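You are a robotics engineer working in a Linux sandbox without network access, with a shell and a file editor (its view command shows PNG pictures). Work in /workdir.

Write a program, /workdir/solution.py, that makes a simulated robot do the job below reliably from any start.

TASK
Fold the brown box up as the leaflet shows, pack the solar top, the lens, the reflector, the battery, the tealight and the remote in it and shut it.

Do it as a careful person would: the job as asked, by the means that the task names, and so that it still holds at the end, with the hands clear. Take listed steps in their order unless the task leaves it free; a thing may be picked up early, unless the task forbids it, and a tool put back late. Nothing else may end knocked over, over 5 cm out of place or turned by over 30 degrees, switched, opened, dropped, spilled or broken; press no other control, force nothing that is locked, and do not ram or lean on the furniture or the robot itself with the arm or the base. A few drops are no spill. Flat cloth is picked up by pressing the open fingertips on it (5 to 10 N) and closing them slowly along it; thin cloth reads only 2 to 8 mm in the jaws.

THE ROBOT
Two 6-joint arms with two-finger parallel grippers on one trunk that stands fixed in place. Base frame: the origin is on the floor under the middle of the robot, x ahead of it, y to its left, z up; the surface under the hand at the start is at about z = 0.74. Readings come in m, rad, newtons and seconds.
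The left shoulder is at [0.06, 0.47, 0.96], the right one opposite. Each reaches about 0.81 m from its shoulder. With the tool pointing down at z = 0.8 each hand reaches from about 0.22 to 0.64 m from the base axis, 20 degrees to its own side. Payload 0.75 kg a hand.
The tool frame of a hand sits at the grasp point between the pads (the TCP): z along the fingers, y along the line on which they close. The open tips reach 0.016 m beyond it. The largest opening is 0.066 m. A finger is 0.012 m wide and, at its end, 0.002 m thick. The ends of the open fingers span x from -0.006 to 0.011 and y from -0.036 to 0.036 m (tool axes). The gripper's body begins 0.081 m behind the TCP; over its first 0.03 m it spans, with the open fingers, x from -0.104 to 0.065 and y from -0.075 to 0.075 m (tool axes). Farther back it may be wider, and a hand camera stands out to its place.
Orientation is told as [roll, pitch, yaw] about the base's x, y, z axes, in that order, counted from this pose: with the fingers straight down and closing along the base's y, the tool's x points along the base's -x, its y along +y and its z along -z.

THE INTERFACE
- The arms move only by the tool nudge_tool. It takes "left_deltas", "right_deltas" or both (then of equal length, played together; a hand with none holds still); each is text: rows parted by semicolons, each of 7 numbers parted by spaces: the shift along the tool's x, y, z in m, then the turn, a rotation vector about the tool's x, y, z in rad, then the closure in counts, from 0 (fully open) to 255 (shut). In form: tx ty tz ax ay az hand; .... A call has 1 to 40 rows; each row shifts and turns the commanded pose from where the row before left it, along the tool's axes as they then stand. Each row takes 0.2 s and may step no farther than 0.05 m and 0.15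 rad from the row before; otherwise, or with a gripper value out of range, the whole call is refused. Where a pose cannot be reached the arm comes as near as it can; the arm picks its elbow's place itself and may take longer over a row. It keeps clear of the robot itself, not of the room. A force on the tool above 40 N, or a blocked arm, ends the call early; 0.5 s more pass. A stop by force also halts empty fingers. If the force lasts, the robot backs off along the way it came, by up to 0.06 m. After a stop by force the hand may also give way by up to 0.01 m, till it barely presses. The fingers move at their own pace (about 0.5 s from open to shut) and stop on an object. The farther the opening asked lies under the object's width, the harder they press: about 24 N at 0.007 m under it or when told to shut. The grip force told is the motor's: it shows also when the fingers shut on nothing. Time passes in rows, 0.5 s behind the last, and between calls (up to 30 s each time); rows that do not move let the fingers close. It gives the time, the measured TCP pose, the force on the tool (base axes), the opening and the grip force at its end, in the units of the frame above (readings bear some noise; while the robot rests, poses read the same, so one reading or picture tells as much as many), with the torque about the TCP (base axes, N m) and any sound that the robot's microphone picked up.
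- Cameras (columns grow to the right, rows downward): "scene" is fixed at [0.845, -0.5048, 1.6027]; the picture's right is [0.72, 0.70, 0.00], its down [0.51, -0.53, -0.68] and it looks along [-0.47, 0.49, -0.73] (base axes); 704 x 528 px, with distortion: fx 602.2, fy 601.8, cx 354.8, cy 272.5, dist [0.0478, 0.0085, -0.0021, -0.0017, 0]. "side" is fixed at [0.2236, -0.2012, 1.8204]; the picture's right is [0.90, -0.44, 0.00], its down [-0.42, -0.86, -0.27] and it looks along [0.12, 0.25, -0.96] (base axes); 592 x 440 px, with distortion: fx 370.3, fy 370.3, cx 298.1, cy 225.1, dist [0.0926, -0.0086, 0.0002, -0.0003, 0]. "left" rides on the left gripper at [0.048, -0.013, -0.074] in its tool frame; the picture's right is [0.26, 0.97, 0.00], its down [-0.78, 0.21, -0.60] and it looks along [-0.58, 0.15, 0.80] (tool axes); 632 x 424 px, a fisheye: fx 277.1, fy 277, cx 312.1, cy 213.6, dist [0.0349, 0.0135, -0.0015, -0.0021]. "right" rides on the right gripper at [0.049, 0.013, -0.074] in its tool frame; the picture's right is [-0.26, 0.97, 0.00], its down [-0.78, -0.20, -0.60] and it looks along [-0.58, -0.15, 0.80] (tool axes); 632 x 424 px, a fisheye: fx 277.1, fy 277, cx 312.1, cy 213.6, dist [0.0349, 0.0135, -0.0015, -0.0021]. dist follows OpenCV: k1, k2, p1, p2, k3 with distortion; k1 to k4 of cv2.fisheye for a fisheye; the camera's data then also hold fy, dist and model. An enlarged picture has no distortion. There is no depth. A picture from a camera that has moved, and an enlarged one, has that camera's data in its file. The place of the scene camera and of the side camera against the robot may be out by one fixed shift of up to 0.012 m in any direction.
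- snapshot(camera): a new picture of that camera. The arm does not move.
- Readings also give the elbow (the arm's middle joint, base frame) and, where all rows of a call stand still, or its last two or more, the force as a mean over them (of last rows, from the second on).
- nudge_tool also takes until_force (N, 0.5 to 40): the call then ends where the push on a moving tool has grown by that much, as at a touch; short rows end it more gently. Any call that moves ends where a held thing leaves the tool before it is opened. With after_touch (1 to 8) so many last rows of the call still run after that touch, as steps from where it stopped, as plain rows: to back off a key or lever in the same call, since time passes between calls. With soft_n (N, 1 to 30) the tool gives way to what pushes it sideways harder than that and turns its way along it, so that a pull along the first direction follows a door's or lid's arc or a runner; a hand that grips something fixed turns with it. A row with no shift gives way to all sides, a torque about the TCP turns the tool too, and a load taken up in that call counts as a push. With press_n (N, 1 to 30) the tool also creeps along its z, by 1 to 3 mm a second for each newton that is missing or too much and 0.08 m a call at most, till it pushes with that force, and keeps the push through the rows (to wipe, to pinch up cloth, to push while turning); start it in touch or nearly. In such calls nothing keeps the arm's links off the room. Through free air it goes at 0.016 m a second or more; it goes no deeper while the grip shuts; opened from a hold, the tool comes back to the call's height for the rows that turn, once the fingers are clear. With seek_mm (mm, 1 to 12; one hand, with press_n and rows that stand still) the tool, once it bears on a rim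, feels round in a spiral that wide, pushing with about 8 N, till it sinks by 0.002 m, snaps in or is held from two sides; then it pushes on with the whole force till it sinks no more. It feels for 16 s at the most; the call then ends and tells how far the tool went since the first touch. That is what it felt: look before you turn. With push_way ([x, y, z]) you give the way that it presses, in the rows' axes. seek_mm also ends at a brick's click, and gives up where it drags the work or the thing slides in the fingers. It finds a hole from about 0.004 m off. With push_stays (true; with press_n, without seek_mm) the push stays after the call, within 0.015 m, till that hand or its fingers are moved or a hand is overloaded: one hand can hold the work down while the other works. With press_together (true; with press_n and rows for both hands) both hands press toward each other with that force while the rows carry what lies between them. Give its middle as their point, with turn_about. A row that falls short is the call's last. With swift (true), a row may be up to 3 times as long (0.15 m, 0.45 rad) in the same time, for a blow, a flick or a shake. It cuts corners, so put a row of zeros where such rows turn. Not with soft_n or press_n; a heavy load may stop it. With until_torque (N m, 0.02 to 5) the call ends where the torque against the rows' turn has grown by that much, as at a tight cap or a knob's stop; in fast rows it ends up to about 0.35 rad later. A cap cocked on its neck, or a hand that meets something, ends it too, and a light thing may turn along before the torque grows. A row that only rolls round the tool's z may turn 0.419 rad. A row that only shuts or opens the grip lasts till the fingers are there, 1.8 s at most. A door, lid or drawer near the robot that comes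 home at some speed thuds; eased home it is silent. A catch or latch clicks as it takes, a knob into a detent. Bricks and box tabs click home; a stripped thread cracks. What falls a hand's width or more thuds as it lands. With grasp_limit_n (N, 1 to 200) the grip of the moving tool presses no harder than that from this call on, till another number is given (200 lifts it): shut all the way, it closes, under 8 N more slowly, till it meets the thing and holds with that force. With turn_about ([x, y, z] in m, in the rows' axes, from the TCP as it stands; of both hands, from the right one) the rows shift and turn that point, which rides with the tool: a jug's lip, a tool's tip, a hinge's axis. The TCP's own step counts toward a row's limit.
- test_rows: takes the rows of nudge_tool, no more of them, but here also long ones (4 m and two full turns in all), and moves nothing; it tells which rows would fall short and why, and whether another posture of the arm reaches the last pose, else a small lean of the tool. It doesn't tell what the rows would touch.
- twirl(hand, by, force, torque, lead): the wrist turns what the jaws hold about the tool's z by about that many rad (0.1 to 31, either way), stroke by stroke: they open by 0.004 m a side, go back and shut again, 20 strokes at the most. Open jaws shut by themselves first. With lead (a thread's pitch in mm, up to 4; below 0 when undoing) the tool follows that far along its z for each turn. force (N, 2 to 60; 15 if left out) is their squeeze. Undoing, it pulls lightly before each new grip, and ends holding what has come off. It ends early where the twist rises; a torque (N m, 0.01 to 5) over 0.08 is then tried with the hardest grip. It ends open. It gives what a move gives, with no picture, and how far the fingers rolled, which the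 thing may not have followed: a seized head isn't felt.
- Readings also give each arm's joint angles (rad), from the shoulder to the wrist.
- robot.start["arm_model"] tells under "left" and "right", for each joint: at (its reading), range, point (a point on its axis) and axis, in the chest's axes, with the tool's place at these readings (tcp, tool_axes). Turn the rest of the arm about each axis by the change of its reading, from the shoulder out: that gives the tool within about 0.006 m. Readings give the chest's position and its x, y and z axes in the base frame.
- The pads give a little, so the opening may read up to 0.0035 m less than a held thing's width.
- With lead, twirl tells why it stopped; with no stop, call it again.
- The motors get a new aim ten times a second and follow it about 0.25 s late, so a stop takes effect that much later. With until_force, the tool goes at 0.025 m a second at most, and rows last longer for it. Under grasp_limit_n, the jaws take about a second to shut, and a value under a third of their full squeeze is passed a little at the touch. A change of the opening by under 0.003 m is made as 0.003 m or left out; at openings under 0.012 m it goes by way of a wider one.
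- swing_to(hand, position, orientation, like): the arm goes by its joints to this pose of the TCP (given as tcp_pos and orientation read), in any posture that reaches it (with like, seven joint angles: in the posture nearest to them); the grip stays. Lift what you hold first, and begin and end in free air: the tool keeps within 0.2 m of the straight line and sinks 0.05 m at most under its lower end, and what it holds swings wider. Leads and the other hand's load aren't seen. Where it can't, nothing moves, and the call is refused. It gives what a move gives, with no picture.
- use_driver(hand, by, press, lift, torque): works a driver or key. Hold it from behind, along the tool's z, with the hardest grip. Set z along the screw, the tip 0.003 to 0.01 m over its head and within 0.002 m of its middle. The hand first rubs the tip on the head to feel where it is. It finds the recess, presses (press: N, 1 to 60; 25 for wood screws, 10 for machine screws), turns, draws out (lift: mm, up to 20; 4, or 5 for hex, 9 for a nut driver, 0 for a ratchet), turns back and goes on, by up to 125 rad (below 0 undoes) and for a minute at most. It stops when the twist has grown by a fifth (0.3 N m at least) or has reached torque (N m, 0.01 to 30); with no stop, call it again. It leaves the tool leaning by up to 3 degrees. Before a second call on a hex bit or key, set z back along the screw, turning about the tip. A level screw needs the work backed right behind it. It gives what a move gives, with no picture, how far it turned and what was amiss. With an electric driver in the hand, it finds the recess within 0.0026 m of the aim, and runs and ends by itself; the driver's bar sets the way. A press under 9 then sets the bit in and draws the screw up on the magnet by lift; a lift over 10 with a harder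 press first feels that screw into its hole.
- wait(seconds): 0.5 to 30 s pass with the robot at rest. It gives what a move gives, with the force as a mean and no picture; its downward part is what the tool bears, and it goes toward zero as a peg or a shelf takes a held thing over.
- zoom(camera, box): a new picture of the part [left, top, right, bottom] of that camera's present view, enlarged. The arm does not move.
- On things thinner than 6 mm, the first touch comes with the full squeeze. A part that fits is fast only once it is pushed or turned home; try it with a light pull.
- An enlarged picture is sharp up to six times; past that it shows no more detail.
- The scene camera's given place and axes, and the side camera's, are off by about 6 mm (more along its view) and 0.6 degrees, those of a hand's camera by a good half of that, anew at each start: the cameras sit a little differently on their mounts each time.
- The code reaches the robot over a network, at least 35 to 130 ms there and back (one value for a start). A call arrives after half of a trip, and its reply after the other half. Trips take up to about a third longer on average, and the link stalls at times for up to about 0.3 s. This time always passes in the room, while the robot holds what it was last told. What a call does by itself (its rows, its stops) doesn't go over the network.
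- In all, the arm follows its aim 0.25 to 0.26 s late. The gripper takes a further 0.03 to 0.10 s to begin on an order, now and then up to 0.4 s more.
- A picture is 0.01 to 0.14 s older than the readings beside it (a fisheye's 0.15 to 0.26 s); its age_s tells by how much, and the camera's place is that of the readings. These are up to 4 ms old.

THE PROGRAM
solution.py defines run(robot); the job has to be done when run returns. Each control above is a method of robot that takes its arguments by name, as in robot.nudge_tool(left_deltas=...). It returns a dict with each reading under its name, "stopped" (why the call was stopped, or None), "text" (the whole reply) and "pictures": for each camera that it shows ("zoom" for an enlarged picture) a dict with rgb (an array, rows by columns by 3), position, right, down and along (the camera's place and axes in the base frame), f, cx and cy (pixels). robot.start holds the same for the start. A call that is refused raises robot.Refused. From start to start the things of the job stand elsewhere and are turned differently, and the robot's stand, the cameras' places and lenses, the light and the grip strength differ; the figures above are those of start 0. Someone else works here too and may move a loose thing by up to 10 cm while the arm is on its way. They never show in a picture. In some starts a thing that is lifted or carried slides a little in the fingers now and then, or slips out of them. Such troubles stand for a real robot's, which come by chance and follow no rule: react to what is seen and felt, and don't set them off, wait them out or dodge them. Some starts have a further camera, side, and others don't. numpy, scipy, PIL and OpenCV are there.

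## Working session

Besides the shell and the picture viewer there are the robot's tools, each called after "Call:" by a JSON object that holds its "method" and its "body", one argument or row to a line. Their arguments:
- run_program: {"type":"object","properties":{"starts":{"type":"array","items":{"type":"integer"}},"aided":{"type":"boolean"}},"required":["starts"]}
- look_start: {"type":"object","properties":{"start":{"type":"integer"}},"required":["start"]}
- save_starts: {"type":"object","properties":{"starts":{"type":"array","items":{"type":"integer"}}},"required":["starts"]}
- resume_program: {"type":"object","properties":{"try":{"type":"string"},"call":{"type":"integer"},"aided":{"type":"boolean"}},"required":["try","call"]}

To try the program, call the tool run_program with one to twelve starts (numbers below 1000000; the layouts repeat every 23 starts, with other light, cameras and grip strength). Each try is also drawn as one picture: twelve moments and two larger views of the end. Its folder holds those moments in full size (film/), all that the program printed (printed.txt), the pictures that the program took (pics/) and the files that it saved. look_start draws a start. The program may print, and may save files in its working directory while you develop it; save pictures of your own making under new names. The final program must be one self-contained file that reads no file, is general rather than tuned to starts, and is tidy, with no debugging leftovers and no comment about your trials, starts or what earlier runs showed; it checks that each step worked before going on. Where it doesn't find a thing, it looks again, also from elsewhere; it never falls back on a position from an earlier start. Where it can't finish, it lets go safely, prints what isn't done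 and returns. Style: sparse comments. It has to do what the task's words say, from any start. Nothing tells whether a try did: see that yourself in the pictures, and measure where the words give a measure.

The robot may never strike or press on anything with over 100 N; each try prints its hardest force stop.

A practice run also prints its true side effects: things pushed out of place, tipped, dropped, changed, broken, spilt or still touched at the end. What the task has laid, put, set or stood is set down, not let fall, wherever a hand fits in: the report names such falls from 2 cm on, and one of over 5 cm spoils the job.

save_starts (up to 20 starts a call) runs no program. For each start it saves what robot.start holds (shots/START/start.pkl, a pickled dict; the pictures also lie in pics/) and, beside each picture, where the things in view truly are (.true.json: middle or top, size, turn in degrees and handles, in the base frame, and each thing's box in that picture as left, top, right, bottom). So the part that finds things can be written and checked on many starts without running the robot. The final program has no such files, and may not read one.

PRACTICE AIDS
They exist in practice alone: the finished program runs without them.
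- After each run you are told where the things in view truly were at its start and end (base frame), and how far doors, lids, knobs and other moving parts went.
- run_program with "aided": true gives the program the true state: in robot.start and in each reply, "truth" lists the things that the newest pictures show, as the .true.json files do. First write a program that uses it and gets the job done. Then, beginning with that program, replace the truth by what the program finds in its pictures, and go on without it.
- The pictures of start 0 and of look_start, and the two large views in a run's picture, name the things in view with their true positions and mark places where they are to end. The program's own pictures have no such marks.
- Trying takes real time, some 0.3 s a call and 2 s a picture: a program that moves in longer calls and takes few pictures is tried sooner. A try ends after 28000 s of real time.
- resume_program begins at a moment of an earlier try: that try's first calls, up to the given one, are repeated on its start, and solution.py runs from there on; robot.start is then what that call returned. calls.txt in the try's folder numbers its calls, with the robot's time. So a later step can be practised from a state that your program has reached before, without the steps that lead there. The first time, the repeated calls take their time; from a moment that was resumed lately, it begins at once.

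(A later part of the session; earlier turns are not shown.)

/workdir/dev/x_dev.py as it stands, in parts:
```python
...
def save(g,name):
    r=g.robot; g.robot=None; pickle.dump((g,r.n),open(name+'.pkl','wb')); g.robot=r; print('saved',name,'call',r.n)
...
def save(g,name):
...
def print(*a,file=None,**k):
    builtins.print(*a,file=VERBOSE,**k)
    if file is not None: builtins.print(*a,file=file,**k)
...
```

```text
truly, at the start (base frame, m): brown box middle [0.43, -0.061, 0.741], turned 153.0 degrees; solar top middle [0.338, 0.207, 0.75], turned 3.0 degrees; brown box inside top [0.429, -0.063, 0.743], turned 153.0 degrees; lens middle [0.348, 0.302, 0.751], turned -2.0 degrees; reflector middle [0.427, 0.265, 0.752], turned -17.0 degrees; battery middle [0.442, 0.379, 0.748], turned 27.0 degrees; tealight middle [0.549, 0.189, 0.753], turned -6.0 degrees; remote middle [0.527, 0.342, 0.748], turned 18.0 degrees; brown box right side middle [0.317, -0.003, 0.741], turned to 0.0 degrees (shut 90.0, open 0.0); brown box right back ear middle [0.256, -0.12, 0.741], turned to 0.0 degrees (shut 90.0, open 0.0); brown box right front ear middle [0.378, 0.115, 0.741], turned to -0.0 degrees (shut 90.0, open 0.0); brown box back wall middle [0.369, -0.179, 0.741], turned to -0.0 degrees (shut 90.0, open 0.0); brown box front wall middle [0.491, 0.056, 0.741], turned to -0.0 degrees (shut 90.0, open 0.0); brown box wall top middle [0.504, 0.082, 0.741], turned to -0.0 degrees (shut 90.0, open 0.0); brown box inner wall middle [0.517, 0.107, 0.741], turned to 0.0 degrees (shut 90.0, open 0.0); brown box right lid wing middle [0.205, -0.24, 0.741], turned to 0.0 degrees (shut 90.0, open 0.0)
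truly, at the end (base frame, m): brown box middle [0.416, 0.204, 0.741], turned 179.0 degrees; solar top middle [0.454, 0.143, 0.753], turned -14.0 degrees; brown box inside top [0.416, 0.203, 0.743], turned 179.0 degrees; lens middle [0.373, 0.138, 0.754], turned -35.0 degrees; reflector middle [0.455, 0.194, 0.755], turned -33.0 degrees; battery middle [0.374, 0.203, 0.751], turned 89.0 degrees; tealight middle [0.377, 0.257, 0.756], turned -37.0 degrees; remote middle [0.458, 0.256, 0.751], turned -92.0 degrees; brown box right front ear middle [0.346, 0.309, 0.767], turned to 89.6 degrees (shut 90.0, open 0.0); brown box right side middle [0.315, 0.206, 0.767], turned to 90.4 degrees (shut 90.0, open 0.0); brown box right lid wing middle [0.321, 0.203, 0.772], turned to 96.2 degrees (shut 90.0, open 0.0); brown box wall top middle [0.418, 0.308, 0.793], turned to 87.3 degrees (shut 90.0, open 0.0); brown box lid flap middle [0.418, 0.3, 0.771], turned to 87.2 degrees (shut 90.0, open 0.0); brown box inner wall middle [0.418, 0.304, 0.768], turned to 91.9 degrees (shut 90.0, open 0.0); brown box lid middle [0.416, 0.197, 0.792], turned to 92.5 degrees (shut 90.0, open 0.0); brown box front wall middle [0.418, 0.311, 0.767], turned to 89.4 degrees (shut 90.0, open 0.0)
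truly, parts that move: brown box right side turns from 90 (shut) to 0 (open) degrees: 0 at the start, -0.1 to 156.9 on the way, 90.4 at the end; brown box right back ear turns from 90 (shut) to 0 (open) degrees: 0 at the start, -65.6 to 155.1 on the way, 89.5 at the end; brown box right front ear turns from 90 (shut) to 0 (open) degrees: -0 at the start, -65.7 to 157.5 on the way, 89.6 at the end; brown box back wall turns from 90 (shut) to 0 (open) degrees: -0 at the start, -3.1 to 90.5 on the way, 87.6 at the end; brown box front wall turns from 90 (shut) to 0 (open) degrees: -0 at the start, -0.1 to 90.5 on the way, 89.4 at the end; brown box wall top turns from 90 (shut) to 0 (open) degrees: -0 at the start, -0 to 98.4 on the way, 87.3 at the end; brown box inner wall turns from 90 (shut) to 0 (open) degrees: 0 at the start, 0 to 110 on the way, 91.9 at the end; brown box right lid wing turns from 90 (shut) to 0 (open) degrees: 0 at the start, 0 to 172 on the way, 96.2 at the end
The box is folded, packed and shut.

start 162: the program ran to its end; ended at 1796 s after 889 calls; force stops 0; side effects: none; picture: runs/093_start162/film.png
truly, at the start (base frame, m): brown box middle [0.404, -0.033, 0.741], turned 162.0 degrees; solar top middle [0.32, 0.233, 0.75], turned -7.0 degrees; brown box inside top [0.403, -0.035, 0.743], turned 162.0 degrees; lens middle [0.318, 0.318, 0.751], turned 26.0 degrees; reflector middle [0.452, 0.25, 0.752], turned 11.0 degrees; battery middle [0.46, 0.328, 0.748], turned 43.0 degrees; tealight middle [0.58, 0.251, 0.753], turned 3.0 degrees; remote middle [0.56, 0.304, 0.748], turned 3.0 degrees; brown box right side middle [0.283, 0.007, 0.741], turned to 0.0 degrees (shut 90.0, open 0.0); brown box back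 wall middle [0.362, -0.159, 0.741], turned to -0.0 degrees (shut 90.0, open 0.0); brown box right back ear middle [0.242, -0.118, 0.741], turned to 0.0 degrees (shut 90.0, open 0.0); brown box front wall middle [0.445, 0.092, 0.741], turned to -0.0 degrees (shut 90.0, open 0.0); brown box right front ear middle [0.325, 0.132, 0.741], turned to -0.0 degrees (shut 90.0, open 0.0); brown box left side middle [0.525, -0.073, 0.741], turned to 0.0 degrees (shut 90.0, open 0.0); brown box wall top middle [0.454, 0.12, 0.741], turned to -0.0 degrees (shut 90.0, open 0.0); brown box left back ear middle [0.483, -0.198, 0.741], turned to 0.0 degrees (shut 90.0, open 0.0)
truly, at the end (base frame, m): brown box middle [0.413, 0.188, 0.741], turned 176.0 degrees; solar top middle [0.451, 0.124, 0.753], turned -26.0 degrees; brown box inside top [0.413, 0.186, 0.743], turned 176.0 degrees; lens middle [0.369, 0.126, 0.754], turned -23.0 degrees; reflector middle [0.453, 0.177, 0.755], turned -53.0 degrees; battery middle [0.376, 0.19, 0.751], turned 85.0 degrees; tealight middle [0.378, 0.249, 0.756], turned -30.0 degrees; remote middle [0.457, 0.239, 0.751], turned -95.0 degrees; brown box right side middle [0.312, 0.195, 0.767], turned to 90.2 degrees (shut 90.0, open 0.0); brown box right lid wing middle [0.317, 0.191, 0.772], turned to 92.0 degrees (shut 90.0, open 0.0); brown box right front ear middle [0.348, 0.296, 0.767], turned to 89.6 degrees (shut 90.0, open 0.0); brown box wall top middle [0.42, 0.291, 0.793], turned to 86.2 degrees (shut 90.0, open 0.0); brown box lid flap middle [0.419, 0.283, 0.77], turned to 86.9 degrees (shut 90.0, open 0.0); brown box lid middle [0.413, 0.181, 0.792], turned to 92.8 degrees (shut 90.0, open 0.0); brown box inner wall middle [0.42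, 0.288, 0.768], turned to 93.0 degrees (shut 90.0, open 0.0); brown box front wall middle [0.42, 0.295, 0.767], turned to 89.5 degrees (shut 90.0, open 0.0)
truly, parts that move: brown box right side turns from 90 (shut) to 0 (open) degrees: 0 at the start, -0.1 to 155.7 on the way, 90.2 at the end; brown box back wall turns from 90 (shut) to 0 (open) degrees: -0 at the start, -3.2 to 90.5 on the way, 87.6 at the end; brown box right back ear turns from 90 (shut) to 0 (open) degrees: 0 at the start, -61.9 to 155.5 on the way, 89.5 at the end; brown box front wall turns from 90 (shut) to 0 (open) degrees: -0 at the start, -0.1 to 90.6 on the way, 89.5 at the end; brown box right front ear turns from 90 (shut) to 0 (open) degrees: -0 at the start, -61.9 to 156.6 on the way, 89.6 at the end; brown box left side turns from 90 (shut) to 0 (open) degrees: 0 at the start, 0 to 146.8 on the way, 89.1 at the end; brown box wall top turns from 90 (shut) to 0 (open) degrees: -0 at the start, -0 to 98.2 on the way, 86.2 at the end; brown box left back ear turns from 90 (shut) to 0 (open) degrees: 0 at the start, -27.9 to 148.5 on the way, 89.5 at the end
The box is folded, packed and shut.

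start 163: the program ran to its end; ended at 1718 s after 830 calls; force stops 0; side effects: none; picture: runs/093_start163/film.png
truly, at the start (base frame, m): brown box middle [0.413, -0.043, 0.741], turned 154.0 degrees; solar top middle [0.316, 0.235, 0.75], turned -12.0 degrees; brown box inside top [0.412, -0.044, 0.743], turned 154.0 degrees; lens middle [0.386, 0.327, 0.751], turned -12.0 degrees; reflector middle [0.482, 0.218, 0.752], turned -16.0 degrees; battery middle [0.477, 0.318, 0.748], turned 11.0 degrees; tealight middle [0.582, 0.234, 0.753], turned 1.0 degrees; remote middle [0.608, 0.325, 0.748], turned 36.0 degrees; brown box right front ear middle [0.356, 0.132, 0.741], turned to -0.0 degrees (shut 90.0, open 0.0); brown box right side middle [0.298, 0.013, 0.741], turned to 0.0 degrees (shut 90.0, open 0.0); brown box right back ear middle [0.241, -0.106, 0.741], turned to 0.0 degrees (shut 90.0, open 0.0); brown box back wall middle [0.355, -0.162, 0.741], turned to -0.0 degrees (shut 90.0, open 0.0); brown box inner wall middle [0.495, 0.128, 0.741], turned to 0.0 degrees (shut 90.0, open 0.0); brown box wall top middle [0.483, 0.102, 0.741], turned to -0.0 degrees (shut 90.0, open 0.0); brown box front wall middle [0.47, 0.076, 0.741], turned to -0.0 degrees (shut 90.0, open 0.0); brown box right lid wing middle [0.192, -0.228, 0.741], turned to 0.0 degrees (shut 90.0, open 0.0)
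truly, at the end (base frame, m): brown box middle [0.401, 0.204, 0.741], turned 176.0 degrees; solar top middle [0.434, 0.141, 0.753], turned -17.0 degrees; brown box inside top [0.401, 0.202, 0.743], turned 176.0 degrees; lens middle [0.356, 0.147, 0.754], turned -46.0 degrees; reflector middle [0.439, 0.195, 0.755], turned -35.0 degrees; battery middle [0.363, 0.21, 0.751], turned -91.0 degrees; tealight middle [0.364, 0.259, 0.756], turned -48.0 degrees; remote middle [0.445, 0.257, 0.751], turned -93.0 degrees; brown box right side middle [0.3, 0.211, 0.767], turned to 90.0 degrees (shut 90.0, open 0.0); brown box right lid wing middle [0.306, 0.207, 0.771], turned to 95.9 degrees (shut 90.0, open 0.0); brown box right front ear middle [0.337, 0.312, 0.767], turned to 89.6 degrees (shut 90.0, open 0.0); brown box wall top middle [0.409, 0.307, 0.793], turned to 88.3 degrees (shut 90.0, open 0.0); brown box lid middle [0.401, 0.196, 0.791], turned to 93.0 degrees (shut 90.0, open 0.0); brown box lid flap middle [0.409, 0.298, 0.769], turned to 86.7 degrees (shut 90.0, open 0.0); brown box inner wall middle [0.409, 0.303, 0.768], turned to 90.9 degrees (shut 90.0, open 0.0); brown box front wall middle [0.41, 0.31, 0.767], turned to 89.4 degrees (shut 90.0, open 0.0)
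truly, parts that move: brown box right front ear turns from 90 (shut) to 0 (open) degrees: -0 at the start, -68.7 to 157.1 on the way, 89.6 at the end; brown box right side turns from 90 (shut) to 0 (open) degrees: 0 at the start, 0 to 158 on the way, 90 at the end; brown box right back ear turns from 90 (shut) to 0 (open) degrees: 0 at the start, -68.7 to 155.5 on the way, 89.5 at the end; brown box back wall turns from 90 (shut) to 0 (open) degrees: -0 at the start, -3.2 to 90.5 on the way, 87.6 at the end; brown box inner wall turns from 90 (shut) to 0 (open) degrees: 0 at the start, 0 to 109.3 on the way, 90.9 at the end; brown box wall top turns from 90 (shut) to 0 (open) degrees: -0 at the start, -0 to 98.5 on the way, 88.3 at the end; brown box front wall turns from 90 (shut) to 0 (open) degrees: -0 at the start, -0.1 to 90.5 on the way, 89.4 at the end; brown box right lid wing turns from 90 (shut) to 0 (open) degrees: 0 at the start, 0 to 172 on the way, 95.9 at the end
The box is folded, packed and shut.

start 164: the program ran to its end; ended at 1750 s after 834 calls; force stops 0; side effects: none; picture: runs/093_start164/film.png
truly, at the start (base frame, m): brown box middle [0.403, -0.064, 0.741], turned -177.0 degrees; solar top middle [0.312, 0.228, 0.75], turned -22.0 degrees; brown box inside top [0.403, -0.066, 0.743], turned -177.0 degrees; lens middle [0.35, 0.311, 0.751], turned 19.0 degrees; reflector middle [0.471, 0.265, 0.752], turned -4.0 degrees; battery middle [0.436, 0.352, 0.748], turned -3.0 degrees; tealight middle [0.536, 0.235, 0.753], turned -18.0 degrees; remote middle [0.564, 0.397, 0.748], turned 53.0 degrees; brown box right front ear middle [0.27, 0.062, 0.741], turned to -0.0 degrees (shut 90.0, open 0.0); brown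 box right side middle [0.276, -0.071, 0.741], turned to 0.0 degrees (shut 90.0, open 0.0); brown box front wall middle [0.397, 0.068, 0.741], turned to -0.0 degrees (shut 90.0, open 0.0); brown box wall top middle [0.395, 0.097, 0.741], turned to -0.0 degrees (shut 90.0, open 0.0); brown box inner wall middle [0.394, 0.125, 0.741], turned to 0.0 degrees (shut 90.0, open 0.0); brown box right back ear middle [0.283, -0.202, 0.741], turned to 0.0 degrees (shut 90.0, open 0.0); brown box back wall middle [0.41, -0.196, 0.741], turned to -0.0 degrees (shut 90.0, open 0.0); brown box left front ear middle [0.524, 0.074, 0.741], turned to -0.0 degrees (shut 90.0, open 0.0)
truly, at the end (base frame, m): brown box middle [0.41, 0.197, 0.741], turned 177.0 degrees; solar top middle [0.447, 0.133, 0.753], turned -26.0 degrees; lens middle [0.368, 0.135, 0.754], turned -13.0 degrees; reflector middle [0.452, 0.189, 0.755], turned -36.0 degrees; battery middle [0.371, 0.201, 0.751], turned -93.0 degrees; tealight middle [0.372, 0.255, 0.756], turned -66.0 degrees; remote middle [0.454, 0.246, 0.751], turned -93.0 degrees; brown box right side middle [0.309, 0.202, 0.767], turned to 90.3 degrees (shut 90.0, open 0.0); brown box right lid wing middle [0.315, 0.198, 0.772], turned to 94.6 degrees (shut 90.0, open 0.0); brown box right front ear middle [0.344, 0.304, 0.767], turned to 89.6 degrees (shut 90.0, open 0.0); brown box wall top middle [0.416, 0.3, 0.793], turned to 88.3 degrees (shut 90.0, open 0.0); brown box lid flap middle [0.415, 0.292, 0.771], turned to 87.1 degrees (shut 90.0, open 0.0); brown box lid middle [0.41, 0.19, 0.792], turned to 92.6 degrees (shut 90.0, open 0.0); brown box inner wall middle [0.415, 0.296, 0.768], turned to 90.9 degrees (shut 90.0, open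 0.0); brown box front wall middle [0.416, 0.303, 0.767], turned to 89.4 degrees (shut 90.0, open 0.0); brown box right back ear middle [0.333, 0.097, 0.767], turned to 89.5 degrees (shut 90.0, open 0.0)
truly, parts that move: brown box right front ear turns from 90 (shut) to 0 (open) degrees: -0 at the start, -71.1 to 159.1 on the way, 89.6 at the end; brown box right side turns from 90 (shut) to 0 (open) degrees: 0 at the start, 0 to 158.7 on the way, 90.3 at the end; brown box front wall turns from 90 (shut) to 0 (open) degrees: -0 at the start, -0.1 to 90.6 on the way, 89.4 at the end; brown box wall top turns from 90 (shut) to 0 (open) degrees: -0 at the start, -0 to 98.4 on the way, 88.3 at the end; brown box inner wall turns from 90 (shut) to 0 (open) degrees: 0 at the start, 0 to 110.4 on the way, 90.9 at the end; brown box right back ear turns from 90 (shut) to 0 (open) degrees: 0 at the start, -71.1 to 155.5 on the way, 89.5 at the end; brown box back wall turns from 90 (shut) to 0 (open) degrees: -0 at the start, -3.1 to 90.5 on the way, 87.6 at the end; brown box left front ear turns from 90 (shut) to 0 (open) degrees: -0 at the start, -71.8 to 155.8 on the way, 89.6 at the end
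The box is folded, packed and shut.

start 165: the program ran to its end; ended at 1721 s after 825 calls; force stops 0; side effects: none; picture: runs/093_start165/film.png
truly, at the start (base frame, m): brown box middle [0.381, -0.029, 0.741], turned 173.0 degrees; solar top middle [0.349, 0.234, 0.75], turned -2.0 degrees; brown box inside top [0.381, -0.031, 0.743], turned 173.0 degrees; lens middle [0.334, 0.333, 0.751], turned 40.0 degrees; reflector middle [0.468, 0.237, 0.752], turned -1.0 degrees; battery middle [0.45, 0.347, 0.748], turned -2.0 degrees; tealight middle [0.568, 0.197, 0.753], turned 24.0 degrees; remote middle [0.603, 0.297, 0.748], turned 49.0 degrees; brown box right side middle [0.255, -0.013, 0.741], turned to 0.0 degrees (shut 90.0, open 0.0); brown box right front ear middle [0.272, 0.118, 0.741], turned to -0.0 degrees (shut 90.0, open 0.0); brown box right back ear middle [0.238, -0.144, 0.741], turned to 0.0 degrees (shut 90.0, open 0.0); brown box front wall middle [0.398, 0.102, 0.741], turned to -0.0 degrees (shut 90.0, open 0.0); brown box back wall middle [0.364, -0.161, 0.741], turned to -0.0 degrees (shut 90.0, open 0.0); brown box wall top middle [0.401, 0.131, 0.741], turned to -0.0 degrees (shut 90.0, open 0.0); brown box inner wall middle [0.405, 0.159, 0.741], turned to 0.0 degrees (shut 90.0, open 0.0); brown box left side middle [0.507, -0.045, 0.741], turned to 0.0 degrees (shut 90.0, open 0.0)
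truly, at the end (base frame, m): brown box middle [0.41, 0.199, 0.741], turned 179.0 degrees; solar top middle [0.447, 0.137, 0.753], turned -19.0 degrees; brown box inside top [0.41, 0.197, 0.743], turned 179.0 degrees; lens middle [0.367, 0.14, 0.754], turned 29.0 degrees; reflector middle [0.45, 0.193, 0.755], turned -18.0 degrees; battery middle [0.369, 0.202, 0.751], turned -94.0 degrees; tealight middle [0.372, 0.255, 0.756], turned -8.0 degrees; remote middle [0.451, 0.255, 0.751], turned -91.0 degrees; brown box right front ear middle [0.34, 0.304, 0.767], turned to 89.6 degrees (shut 90.0, open 0.0); brown box right side middle [0.308, 0.201, 0.767], turned to 90.0 degrees (shut 90.0, open 0.0); brown box right lid wing middle [0.315, 0.197, 0.772], turned to 96.7 degrees (shut 90.0, open 0.0); brown box wall top middle [0.412, 0.302, 0.793], turned to 88.7 degrees (shut 90.0, open 0.0); brown box lid flap middle [0.412, 0.294, 0.771], turned to 87.2 degrees (shut 90.0, open 0.0); brown box inner wall middle [0.412, 0.298, 0.768], turned to 90.5 degrees (shut 90.0, open 0.0); brown box lid middle [0.409, 0.191, 0.792], turned to 92.5 degrees (shut 90.0, open 0.0); brown box front wall middle [0.412, 0.305, 0.767], turned to 89.4 degrees (shut 90.0, open 0.0)
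truly, parts that move: brown box right side turns from 90 (shut) to 0 (open) degrees: 0 at the start, -0.1 to 157 on the way, 90 at the end; brown box right front ear turns from 90 (shut) to 0 (open) degrees: -0 at the start, -65.7 to 156.2 on the way, 89.6 at the end; brown box right back ear turns from 90 (shut) to 0 (open) degrees: 0 at the start, -65.6 to 153 on the way, 89.5 at the end; brown box front wall turns from 90 (shut) to 0 (open) degrees: -0 at the start, -0.1 to 90.5 on the way, 89.4 at the end; brown box back wall turns from 90 (shut) to 0 (open) degrees: -0 at the start, -3.1 to 90.5 on the way, 87.6 at the end; brown box wall top turns from 90 (shut) to 0 (open) degrees: -0 at the start, -0 to 98.5 on the way, 88.7 at the end; brown box inner wall turns from 90 (shut) to 0 (open) degrees: 0 at the start, 0 to 110 on the way, 90.5 at the end; brown box left side turns from 90 (shut) to 0 (open) degrees: 0 at the start, 0 to 153 on the way, 90.5 at the end
The box is folded, packed and shut.

start 166: the program ran to its end; ended at 1693 s after 802 calls; force stops 0; side effects: none; picture: runs/093_start166/film.png
truly, at the start (base frame, m): brown box middle [0.388, -0.116, 0.741], turned 167.0 degrees; solar top middle [0.323, 0.207, 0.75], turned 24.0 degrees; brown box inside top [0.388, -0.118, 0.743], turned 167.0 degrees; lens middle [0.356, 0.328, 0.751], turned -28.0 degrees; reflector middle [0.426, 0.242, 0.752], turned 21.0 degrees; battery middle [0.451, 0.31, 0.748], turned 18.0 degrees; tealight middle [0.53, 0.269, 0.753], turned 23.0 degrees; remote middle [0.484, 0.376, 0.748], turned 19.0 degrees; brown box right front ear middle [0.294, 0.041, 0.741], turned to -0.0 degrees (shut 90.0, open 0.0); brown box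 right side middle [0.264, -0.088, 0.741], turned to 0.0 degrees (shut 90.0, open 0.0); brown box front wall middle [0.418, 0.013, 0.741], turned to -0.0 degrees (shut 90.0, open 0.0); brown box wall top middle [0.424, 0.041, 0.741], turned to -0.0 degrees (shut 90.0, open 0.0); brown box inner wall middle [0.431, 0.068, 0.741], turned to 0.0 degrees (shut 90.0, open 0.0); brown box right back ear middle [0.235, -0.216, 0.741], turned to 0.0 degrees (shut 90.0, open 0.0); brown box left front ear middle [0.542, -0.016, 0.741], turned to -0.0 degrees (shut 90.0, open 0.0); stock carton middle [0.485, 0.645, 0.765], turned -91.0 degrees
truly, at the end (base frame, m): brown box middle [0.411, 0.189, 0.741], turned 177.0 degrees; solar top middle [0.448, 0.129, 0.753], turned 5.0 degrees; brown box inside top [0.411, 0.188, 0.743], turned 177.0 degrees; lens middle [0.371, 0.132, 0.754], turned -60.0 degrees; reflector middle [0.453, 0.185, 0.755], turned -42.0 degrees; battery middle [0.373, 0.19, 0.751], turned 86.0 degrees; tealight middle [0.377, 0.247, 0.756], turned -26.0 degrees; remote middle [0.459, 0.242, 0.751], turned 87.0 degrees; brown box right side middle [0.309, 0.195, 0.767], turned to 90.0 degrees (shut 90.0, open 0.0); brown box right lid wing middle [0.316, 0.191, 0.773], turned to 97.4 degrees (shut 90.0, open 0.0); brown box right front ear middle [0.344, 0.296, 0.767], turned to 89.6 degrees (shut 90.0, open 0.0); brown box wall top middle [0.416, 0.293, 0.793], turned to 87.5 degrees (shut 90.0, open 0.0); brown box lid flap middle [0.416, 0.284, 0.772], turned to 87.4 degrees (shut 90.0, open 0.0); brown box lid middle [0.41, 0.182, 0.793], turned to 92.3 degrees (shut 90.0, open 0.0); brown box inner wall middle [0.416, 0.289, 0.768], turned to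 91.7 degrees (shut 90.0, open 0.0); brown box front wall middle [0.416, 0.296, 0.767], turned to 89.4 degrees (shut 90.0, open 0.0)
truly, parts that move: brown box right front ear turns from 90 (shut) to 0 (open) degrees: -0 at the start, -50 to 152.7 on the way, 89.6 at the end; brown box right side turns from 90 (shut) to 0 (open) degrees: 0 at the start, 0 to 152.3 on the way, 90 at the end; brown box front wall turns from 90 (shut) to 0 (open) degrees: -0 at the start, -0.1 to 90.5 on the way, 89.4 at the end; brown box wall top turns from 90 (shut) to 0 (open) degrees: -0 at the start, -0 to 98.4 on the way, 87.5 at the end; brown box inner wall turns from 90 (shut) to 0 (open) degrees: 0 at the start, 0 to 110.6 on the way, 91.7 at the end; brown box right back ear turns from 90 (shut) to 0 (open) degrees: 0 at the start, -50 to 154.6 on the way, 89.5 at the end; brown box left front ear turns from 90 (shut) to 0 (open) degrees: -0 at the start, -39.5 to 157.1 on the way, 89.6 at the end; brown box lid turns from 90 (shut) to 0 (open) degrees: 0 at the start, -5.5 to 92.3 on the way, 92.3 at the end
The box is folded, packed and shut.

start 167: the program ran to its end; ended at 1804 s after 844 calls; force stops 1, the hardest at 40 N; side effects: none; picture: runs/093_start167/film.png
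truly, at the start (base frame, m): brown box middle [0.434, -0.053, 0.741], turned -154.0 degrees; solar top middle [0.353, 0.225, 0.75], turned 29.0 degrees; brown box inside top [0.435, -0.054, 0.743], turned -154.0 degrees; lens middle [0.348, 0.354, 0.751], turned 23.0 degrees; reflector middle [0.466, 0.218, 0.752], turned 12.0 degrees; battery middle [0.453, 0.402, 0.748], turned 21.0 degrees; tealight middle [0.535, 0.268, 0.753], turned -5.0 degrees; remote middle [0.545, 0.345, 0.748], turned 27.0 degrees; brown box right front ear middle [0.262, 0.01, 0.741], turned to -0.0 degrees (shut 90.0, open 0.0); brown box right side middle [0.32, -0.109, 0.741], turned to 0.0 degrees (shut 90.0, open 0.0); brown box front wall middle [0.376, 0.066, 0.741], turned to -0.0 degrees (shut 90.0, open 0.0); brown box wall top middle [0.364, 0.092, 0.741], turned to -0.0 degrees (shut 90.0, open 0.0); brown box inner wall middle [0.351, 0.118, 0.741], turned to 0.0 degrees (shut 90.0, open 0.0); brown box right back ear middle [0.378, -0.227, 0.741], turned to 0.0 degrees (shut 90.0, open 0.0); brown box left front ear middle [0.49, 0.122, 0.741], turned to -0.0 degrees (shut 90.0, open 0.0); brown box back wall middle [0.493, -0.171, 0.741], turned to -0.0 degrees (shut 90.0, open 0.0)
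truly, at the end (base frame, m): brown box middle [0.414, 0.199, 0.741], turned -179.0 degrees; solar top middle [0.455, 0.138, 0.753], turned 29.0 degrees; brown box inside top [0.414, 0.197, 0.743], turned -179.0 degrees; lens middle [0.373, 0.133, 0.754], turned -22.0 degrees; reflector middle [0.451, 0.189, 0.755], turned -2.0 degrees; battery middle [0.374, 0.194, 0.751], turned -88.0 degrees; tealight middle [0.372, 0.253, 0.756], turned -49.0 degrees; remote middle [0.454, 0.256, 0.751], turned -89.0 degrees; brown box right front ear middle [0.34, 0.301, 0.767], turned to 89.6 degrees (shut 90.0, open 0.0); brown box right side middle [0.312, 0.197, 0.767], turned to 90.0 degrees (shut 90.0, open 0.0); brown box right lid wing middle [0.318, 0.193, 0.772], turned to 93.1 degrees (shut 90.0, open 0.0); brown box wall top middle [0.412, 0.302, 0.793], turned to 88.3 degrees (shut 90.0, open 0.0); brown box lid flap middle [0.412, 0.294, 0.771], turned to 87.1 degrees (shut 90.0, open 0.0); brown box inner wall middle [0.412, 0.299, 0.768], turned to 90.9 degrees (shut 90.0, open 0.0); brown box front wall middle [0.412, 0.306, 0.767], turned to 89.4 degrees (shut 90.0, open 0.0); brown box lid middle [0.414, 0.192, 0.792], turned to 92.6 degrees (shut 90.0, open 0.0)
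truly, parts that move: brown box right front ear turns from 90 (shut) to 0 (open) degrees: -0 at the start, -69.3 to 156.5 on the way, 89.6 at the end; brown box right side turns from 90 (shut) to 0 (open) degrees: 0 at the start, 0 to 158.1 on the way, 90 at the end; brown box front wall turns from 90 (shut) to 0 (open) degrees: -0 at the start, -0.1 to 90.6 on the way, 89.4 at the end; brown box wall top turns from 90 (shut) to 0 (open) degrees: -0 at the start, -0 to 98.3 on the way, 88.3 at the end; brown box inner wall turns from 90 (shut) to 0 (open) degrees: 0 at the start, -0.1 to 109.8 on the way, 90.9 at the end; brown box right back ear turns from 90 (shut) to 0 (open) degrees: 0 at the start, -69.3 to 157.9 on the way, 89.5 at the end; brown box left front ear turns from 90 (shut) to 0 (open) degrees: -0 at the start, -22.1 to 151.3 on the way, 89.6 at the end; brown box back wall turns from 90 (shut) to 0 (open) degrees: -0 at the start, -3.1 to 90.5 on the way, 87.6 at the end
The box is folded, packed and shut.

start 168: the program ran to its end; ended at 1790 s after 804 calls; force stops 0; side effects: none; picture: runs/093_start168/film.png
truly, at the start (base frame, m): brown box middle [0.462, -0.051, 0.741], turned -179.0 degrees; solar top middle [0.328, 0.237, 0.75], turned 12.0 degrees; brown box inside top [0.462, -0.053, 0.743], turned -179.0 degrees; lens middle [0.311, 0.319, 0.751], turned 13.0 degrees; reflector middle [0.423, 0.219, 0.752], turned 0.0 degrees; battery middle [0.46, 0.361, 0.748], turned 7.0 degrees; tealight middle [0.532, 0.234, 0.753], turned 45.0 degrees; remote middle [0.632, 0.242, 0.748], turned 14.0 degrees; brown box right side middle [0.335, -0.054, 0.741], turned to 0.0 degrees (shut 90.0, open 0.0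); brown box right front ear middle [0.332, 0.079, 0.741], turned to -0.0 degrees (shut 90.0, open 0.0); brown box inner wall middle [0.458, 0.138, 0.741], turned to 0.0 degrees (shut 90.0, open 0.0); brown box right back ear middle [0.337, -0.185, 0.741], turned to 0.0 degrees (shut 90.0, open 0.0); brown box wall top middle [0.459, 0.11, 0.741], turned to -0.0 degrees (shut 90.0, open 0.0); brown box front wall middle [0.459, 0.081, 0.741], turned to -0.0 degrees (shut 90.0, open 0.0); brown box back wall middle [0.464, -0.184, 0.741], turned to -0.0 degrees (shut 90.0, open 0.0); stock carton middle [0.485, 0.645, 0.765], turned -91.0 degrees
truly, at the end (base frame, m): brown box middle [0.413, 0.192, 0.741], turned 175.0 degrees; solar top middle [0.448, 0.128, 0.753], turned 8.0 degrees; brown box inside top [0.413, 0.19, 0.743], turned 175.0 degrees; lens middle [0.372, 0.134, 0.754], turned -37.0 degrees; reflector middle [0.455, 0.184, 0.755], turned -49.0 degrees; battery middle [0.376, 0.194, 0.751], turned -95.0 degrees; tealight middle [0.377, 0.248, 0.756], turned -5.0 degrees; remote middle [0.458, 0.242, 0.751], turned -96.0 degrees; brown box right side middle [0.312, 0.2, 0.767], turned to 89.8 degrees (shut 90.0, open 0.0); brown box right lid wing middle [0.317, 0.196, 0.772], turned to 93.9 degrees (shut 90.0, open 0.0); brown box right front ear middle [0.349, 0.301, 0.767], turned to 89.6 degrees (shut 90.0, open 0.0); brown box wall top middle [0.421, 0.295, 0.793], turned to 86.8 degrees (shut 90.0, open 0.0); brown box lid flap middle [0.42, 0.287, 0.771], turned to 87.3 degrees (shut 90.0, open 0.0); brown box lid middle [0.412, 0.185, 0.793], turned to 92.4 degrees (shut 90.0, open 0.0); brown box inner wall middle [0.421, 0.291, 0.768],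 turned to 92.3 degrees (shut 90.0, open 0.0); brown box front wall middle [0.421, 0.298, 0.767], turned to 89.4 degrees (shut 90.0, open 0.0)
truly, parts that move: brown box right side turns from 90 (shut) to 0 (open) degrees: 0 at the start, 0 to 154.2 on the way, 89.8 at the end; brown box right front ear turns from 90 (shut) to 0 (open) degrees: -0 at the start, -56.9 to 154.2 on the way, 89.6 at the end; brown box inner wall turns from 90 (shut) to 0 (open) degrees: 0 at the start, 0 to 109.8 on the way, 92.3 at the end; brown box right back ear turns from 90 (shut) to 0 (open) degrees: 0 at the start, -56.9 to 153.8 on the way, 89.5 at the end; brown box wall top turns from 90 (shut) to 0 (open) degrees: -0 at the start, -0 to 98.4 on the way, 86.8 at the end; brown box front wall turns from 90 (shut) to 0 (open) degrees: -0 at the start, -0.1 to 90.5 on the way, 89.4 at the end; brown box back wall turns from 90 (shut) to 0 (open) degrees: -0 at the start, -3.2 to 90.5 on the way, 87.5 at the end; brown box right lid wing turns from 90 (shut) to 0 (open) degrees: 0 at the start, 0 to 171.5 on the way, 93.9 at the end
The box is folded, packed and shut.

start 169: the program ran to its end; ended at 1834 s after 821 calls; force stops 0; side effects: none; picture: runs/093_start169/film.png
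truly, at the start (base frame, m): brown box middle [0.41, -0.03, 0.741], turned 165.0 degrees; solar top middle [0.28, 0.269, 0.75], turned -10.0 degrees; brown box inside top [0.409, -0.031, 0.743], turned 165.0 degrees; lens middle [0.265, 0.374, 0.751], turned -22.0 degrees; reflector middle [0.406, 0.276, 0.752], turned -12.0 degrees; battery middle [0.393, 0.367, 0.748], turned -7.0 degrees; tealight middle [0.562, 0.226, 0.753], turned -6.0 degrees; remote middle [0.5, 0.35, 0.748], turned -16.0 degrees; brown box right side middle [0.287, 0.004, 0.741], turned to 0.0 degrees (shut 90.0, open 0.0); brown box right front ear middle [0.322, 0.132, 0.741], turned to -0.0 degrees (shut 90.0, open 0.0); brown box front wall middle [0.445, 0.098, 0.741], turned to -0.0 degrees (shut 90.0, open 0.0); brown box right back ear middle [0.252, -0.123, 0.741], turned to 0.0 degrees (shut 90.0, open 0.0); brown box wall top middle [0.452, 0.126, 0.741], turned to -0.0 degrees (shut 90.0, open 0.0); brown box inner wall middle [0.46, 0.153, 0.741], turned to 0.0 degrees (shut 90.0, open 0.0); brown box back wall middle [0.374, -0.157, 0.741], turned to -0.0 degrees (shut 90.0, open 0.0); brown box left side middle [0.532, -0.064, 0.741], turned to 0.0 degrees (shut 90.0, open 0.0)
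truly, at the end (base frame, m): brown box middle [0.406, 0.198, 0.741], turned 177.0 degrees; solar top middle [0.439, 0.134, 0.753], turned -14.0 degrees; lens middle [0.361, 0.139, 0.754], turned -101.0 degrees; battery middle [0.366, 0.2, 0.751], turned -93.0 degrees; tealight middle [0.368, 0.255, 0.756], turned -54.0 degrees; remote middle [0.45, 0.251, 0.751], turned -93.0 degrees; brown box right side middle [0.305, 0.204, 0.767], turned to 90.1 degrees (shut 90.0, open 0.0); brown box right lid wing middle [0.311, 0.2, 0.772], turned to 96.1 degrees (shut 90.0, open 0.0); brown box wall top middle [0.412, 0.301, 0.793], turned to 87.3 degrees (shut 90.0, open 0.0); brown box lid flap middle [0.411, 0.293, 0.771], turned to 87.2 degrees (shut 90.0, open 0.0); brown box lid middle [0.405, 0.191, 0.792], turned to 92.5 degrees (shut 90.0, open 0.0); brown box inner wall middle [0.412, 0.297, 0.768], turned to 91.9 degrees (shut 90.0, open 0.0); brown box front wall middle [0.412, 0.304, 0.767], turned to 89.4 degrees (shut 90.0, open 0.0); brown box left front ear middle [0.484, 0.297, 0.767], turned to 89.6 degrees (shut 90.0, open 0.0); brown box back wall middle [0.4, 0.09, 0.767], turned to 87.6 degrees (shut 90.0, open 0.0); brown box left lid wing middle [0.5, 0.189, 0.772], turned to 97.6 degrees (shut 90.0, open 0.0)
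truly, parts that move: brown box right side turns from 90 (shut) to 0 (open) degrees: 0 at the start, 0 to 154.2 on the way, 90.1 at the end; brown box right front ear turns from 90 (shut) to 0 (open) degrees: -0 at the start, -57.2 to 154.8 on the way, 89.6 at the end; brown box front wall turns from 90 (shut) to 0 (open) degrees: -0 at the start, -0.1 to 90.5 on the way, 89.4 at the end; brown box right back ear turns from 90 (shut) to 0 (open) degrees: 0 at the start, -57.1 to 154.5 on the way, 89.5 at the end; brown box wall top turns from 90 (shut) to 0 (open) degrees: -0 at the start, -0 to 98.5 on the way, 87.3 at the end; brown box inner wall turns from 90 (shut) to 0 (open) degrees: 0 at the start, 0 to 110 on the way, 91.9 at the end; brown box back wall turns from 90 (shut) to 0 (open) degrees: -0 at the start, -3.2 to 90.5 on the way, 87.6 at the end; brown box left side turns from 90 (shut) to 0 (open) degrees: 0 at the start, 0 to 158.8 on the way, 90.7 at the end
The box is folded, packed and shut.
```

```bash
cd /workdir; ls runs/093_start169 runs/093_start169/film; cat runs/093_start169/printed.txt; ls runs/093_start169/pics | wc -l; ls runs/093_start169/pics | grep -v json | tr '\n' ' '
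```

```text
runs/093_start169:
calls.txt
film
film.png
pics
printed.txt
solution.py

runs/093_start169/film:
00_0s.png
01_56s.png
02_99s.png
03_168s.png
04_277s.png
05_439s.png
06_611s.png
07_848s.png
08_1056s.png
09_1304s.png
10_1525s.png
11_1834s.png
The box is folded, packed and shut.
190
000_left.png 000_right.png 000_scene.png 000_side.png 010_left.png 014_left.png 018_left.png 021_left.png 025_left.png 029_left.png 033_left.png 036_left.png 042_right.png 046_right.png 050_right.png 053_right.png 057_right.png 061_right.png 065_right.png 068_right.png 074_left.png 075_right.png 088_left.png 089_right.png 104_left.png 105_right.png 137_left.png 138_right.png 152_left.png 153_right.png 163_left.png 164_right.png 193_left.png 194_right.png 204_left.png 205_right.png 248_left.png 249_right.png 262_left.png 263_right.png 306_left.png 307_right.png 319_left.png 320_right.png 362_left.png 363_right.png 405_left.png 406_right.png 416_left.png 417_right.png 441_left.png 442_right.png 487_left.png 488_right.png 496_left.png 497_right.png 505_left.png 506_right.png 509_left.png 516_left.png 521_left.png 529_left.png 533_left.png 539_left.png 544_left.png 557_left.png 562_left.png 572_left.png 578_left.png 589_left.png 594_left.png 601_left.png 607_left.png 614_left.png 615_right.png 625_left.png 626_right.png 657_left.png 658_right.png 699_left.png 700_right.png 732_left.png 733_right.png 770_left.png 771_right.png 812_left.png 813_right.png 836_left.png 837_right.png 840_left.png 841_right.png 880_left.png 881_right.png 884_left.png 885_right.png 
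```

View /workdir/runs/093_start169/film.png

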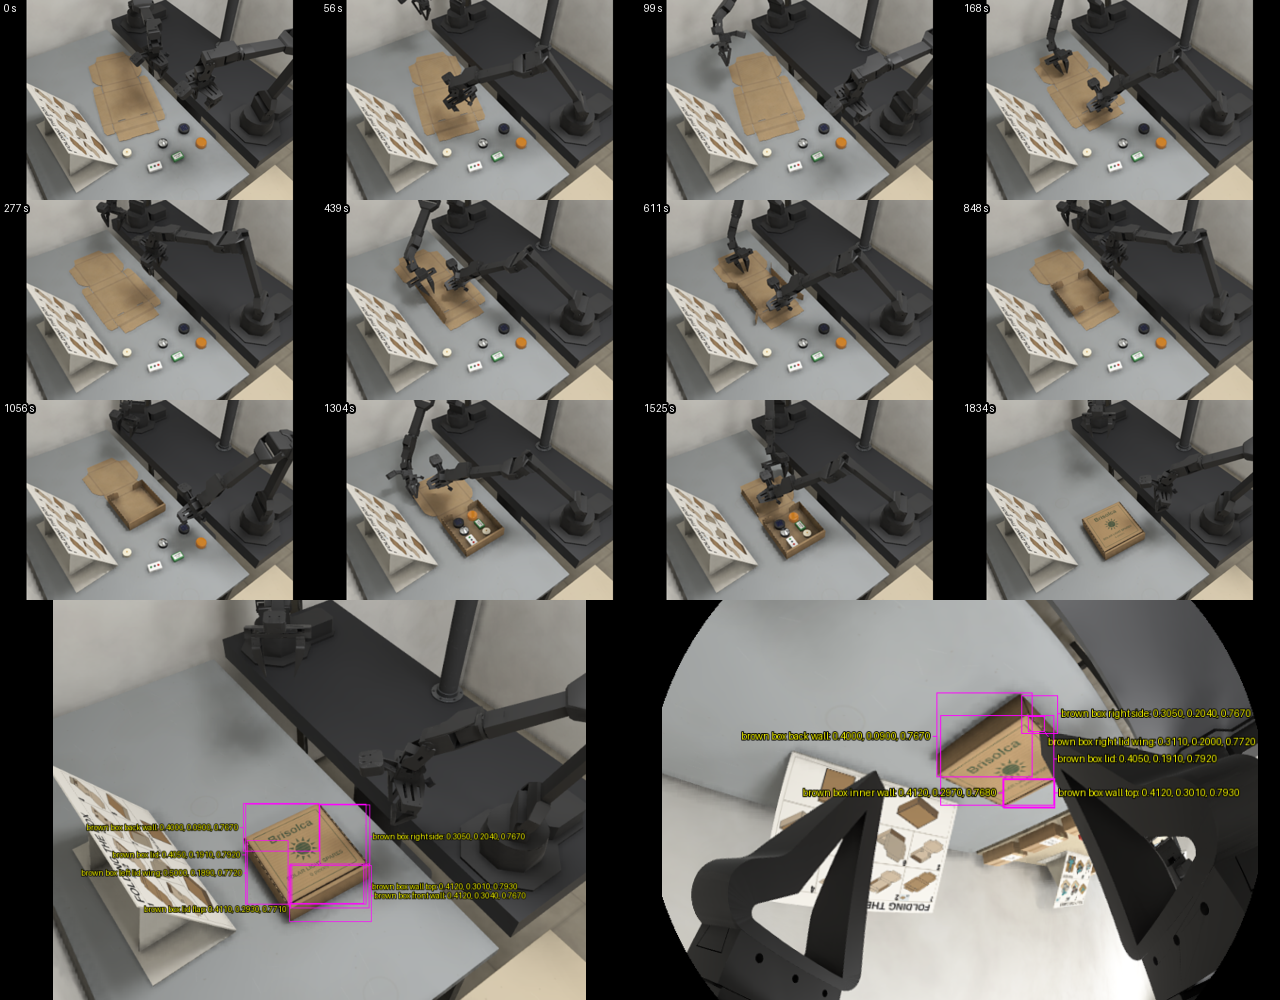

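```bash
cd /workdir; python3 -c "
from PIL import Image
im=Image.open('runs/093_start169/film/10_1525s.png'); print(im.size)
w,h=im.size
im.crop((int(w*.3),int(h*.35),int(w*.8),int(h*.9))).resize((1000,825),Image.LANCZOS).save('/tmp/c169.png')
"; for d in runs/093_start*; do echo -n "$d: "; cat $d/printed.txt | tr '\n' '|'; cmp $d/solution.py solution.py && echo " same"; done
```

```text
(640, 400)
runs/093_start158: The box is folded, packed and shut.| same
runs/093_start159: The box is folded, packed and shut.| same
runs/093_start160: The box is folded, packed and shut.| same
runs/093_start161: The box is folded, packed and shut.| same
runs/093_start162: The box is folded, packed and shut.| same
runs/093_start163: The box is folded, packed and shut.| same
runs/093_start164: The box is folded, packed and shut.| same
runs/093_start165: The box is folded, packed and shut.| same
runs/093_start166: The box is folded, packed and shut.| same
runs/093_start167: The box is folded, packed and shut.| same
runs/093_start168: The box is folded, packed and shut.| same
runs/093_start169: The box is folded, packed and shut.| same
```

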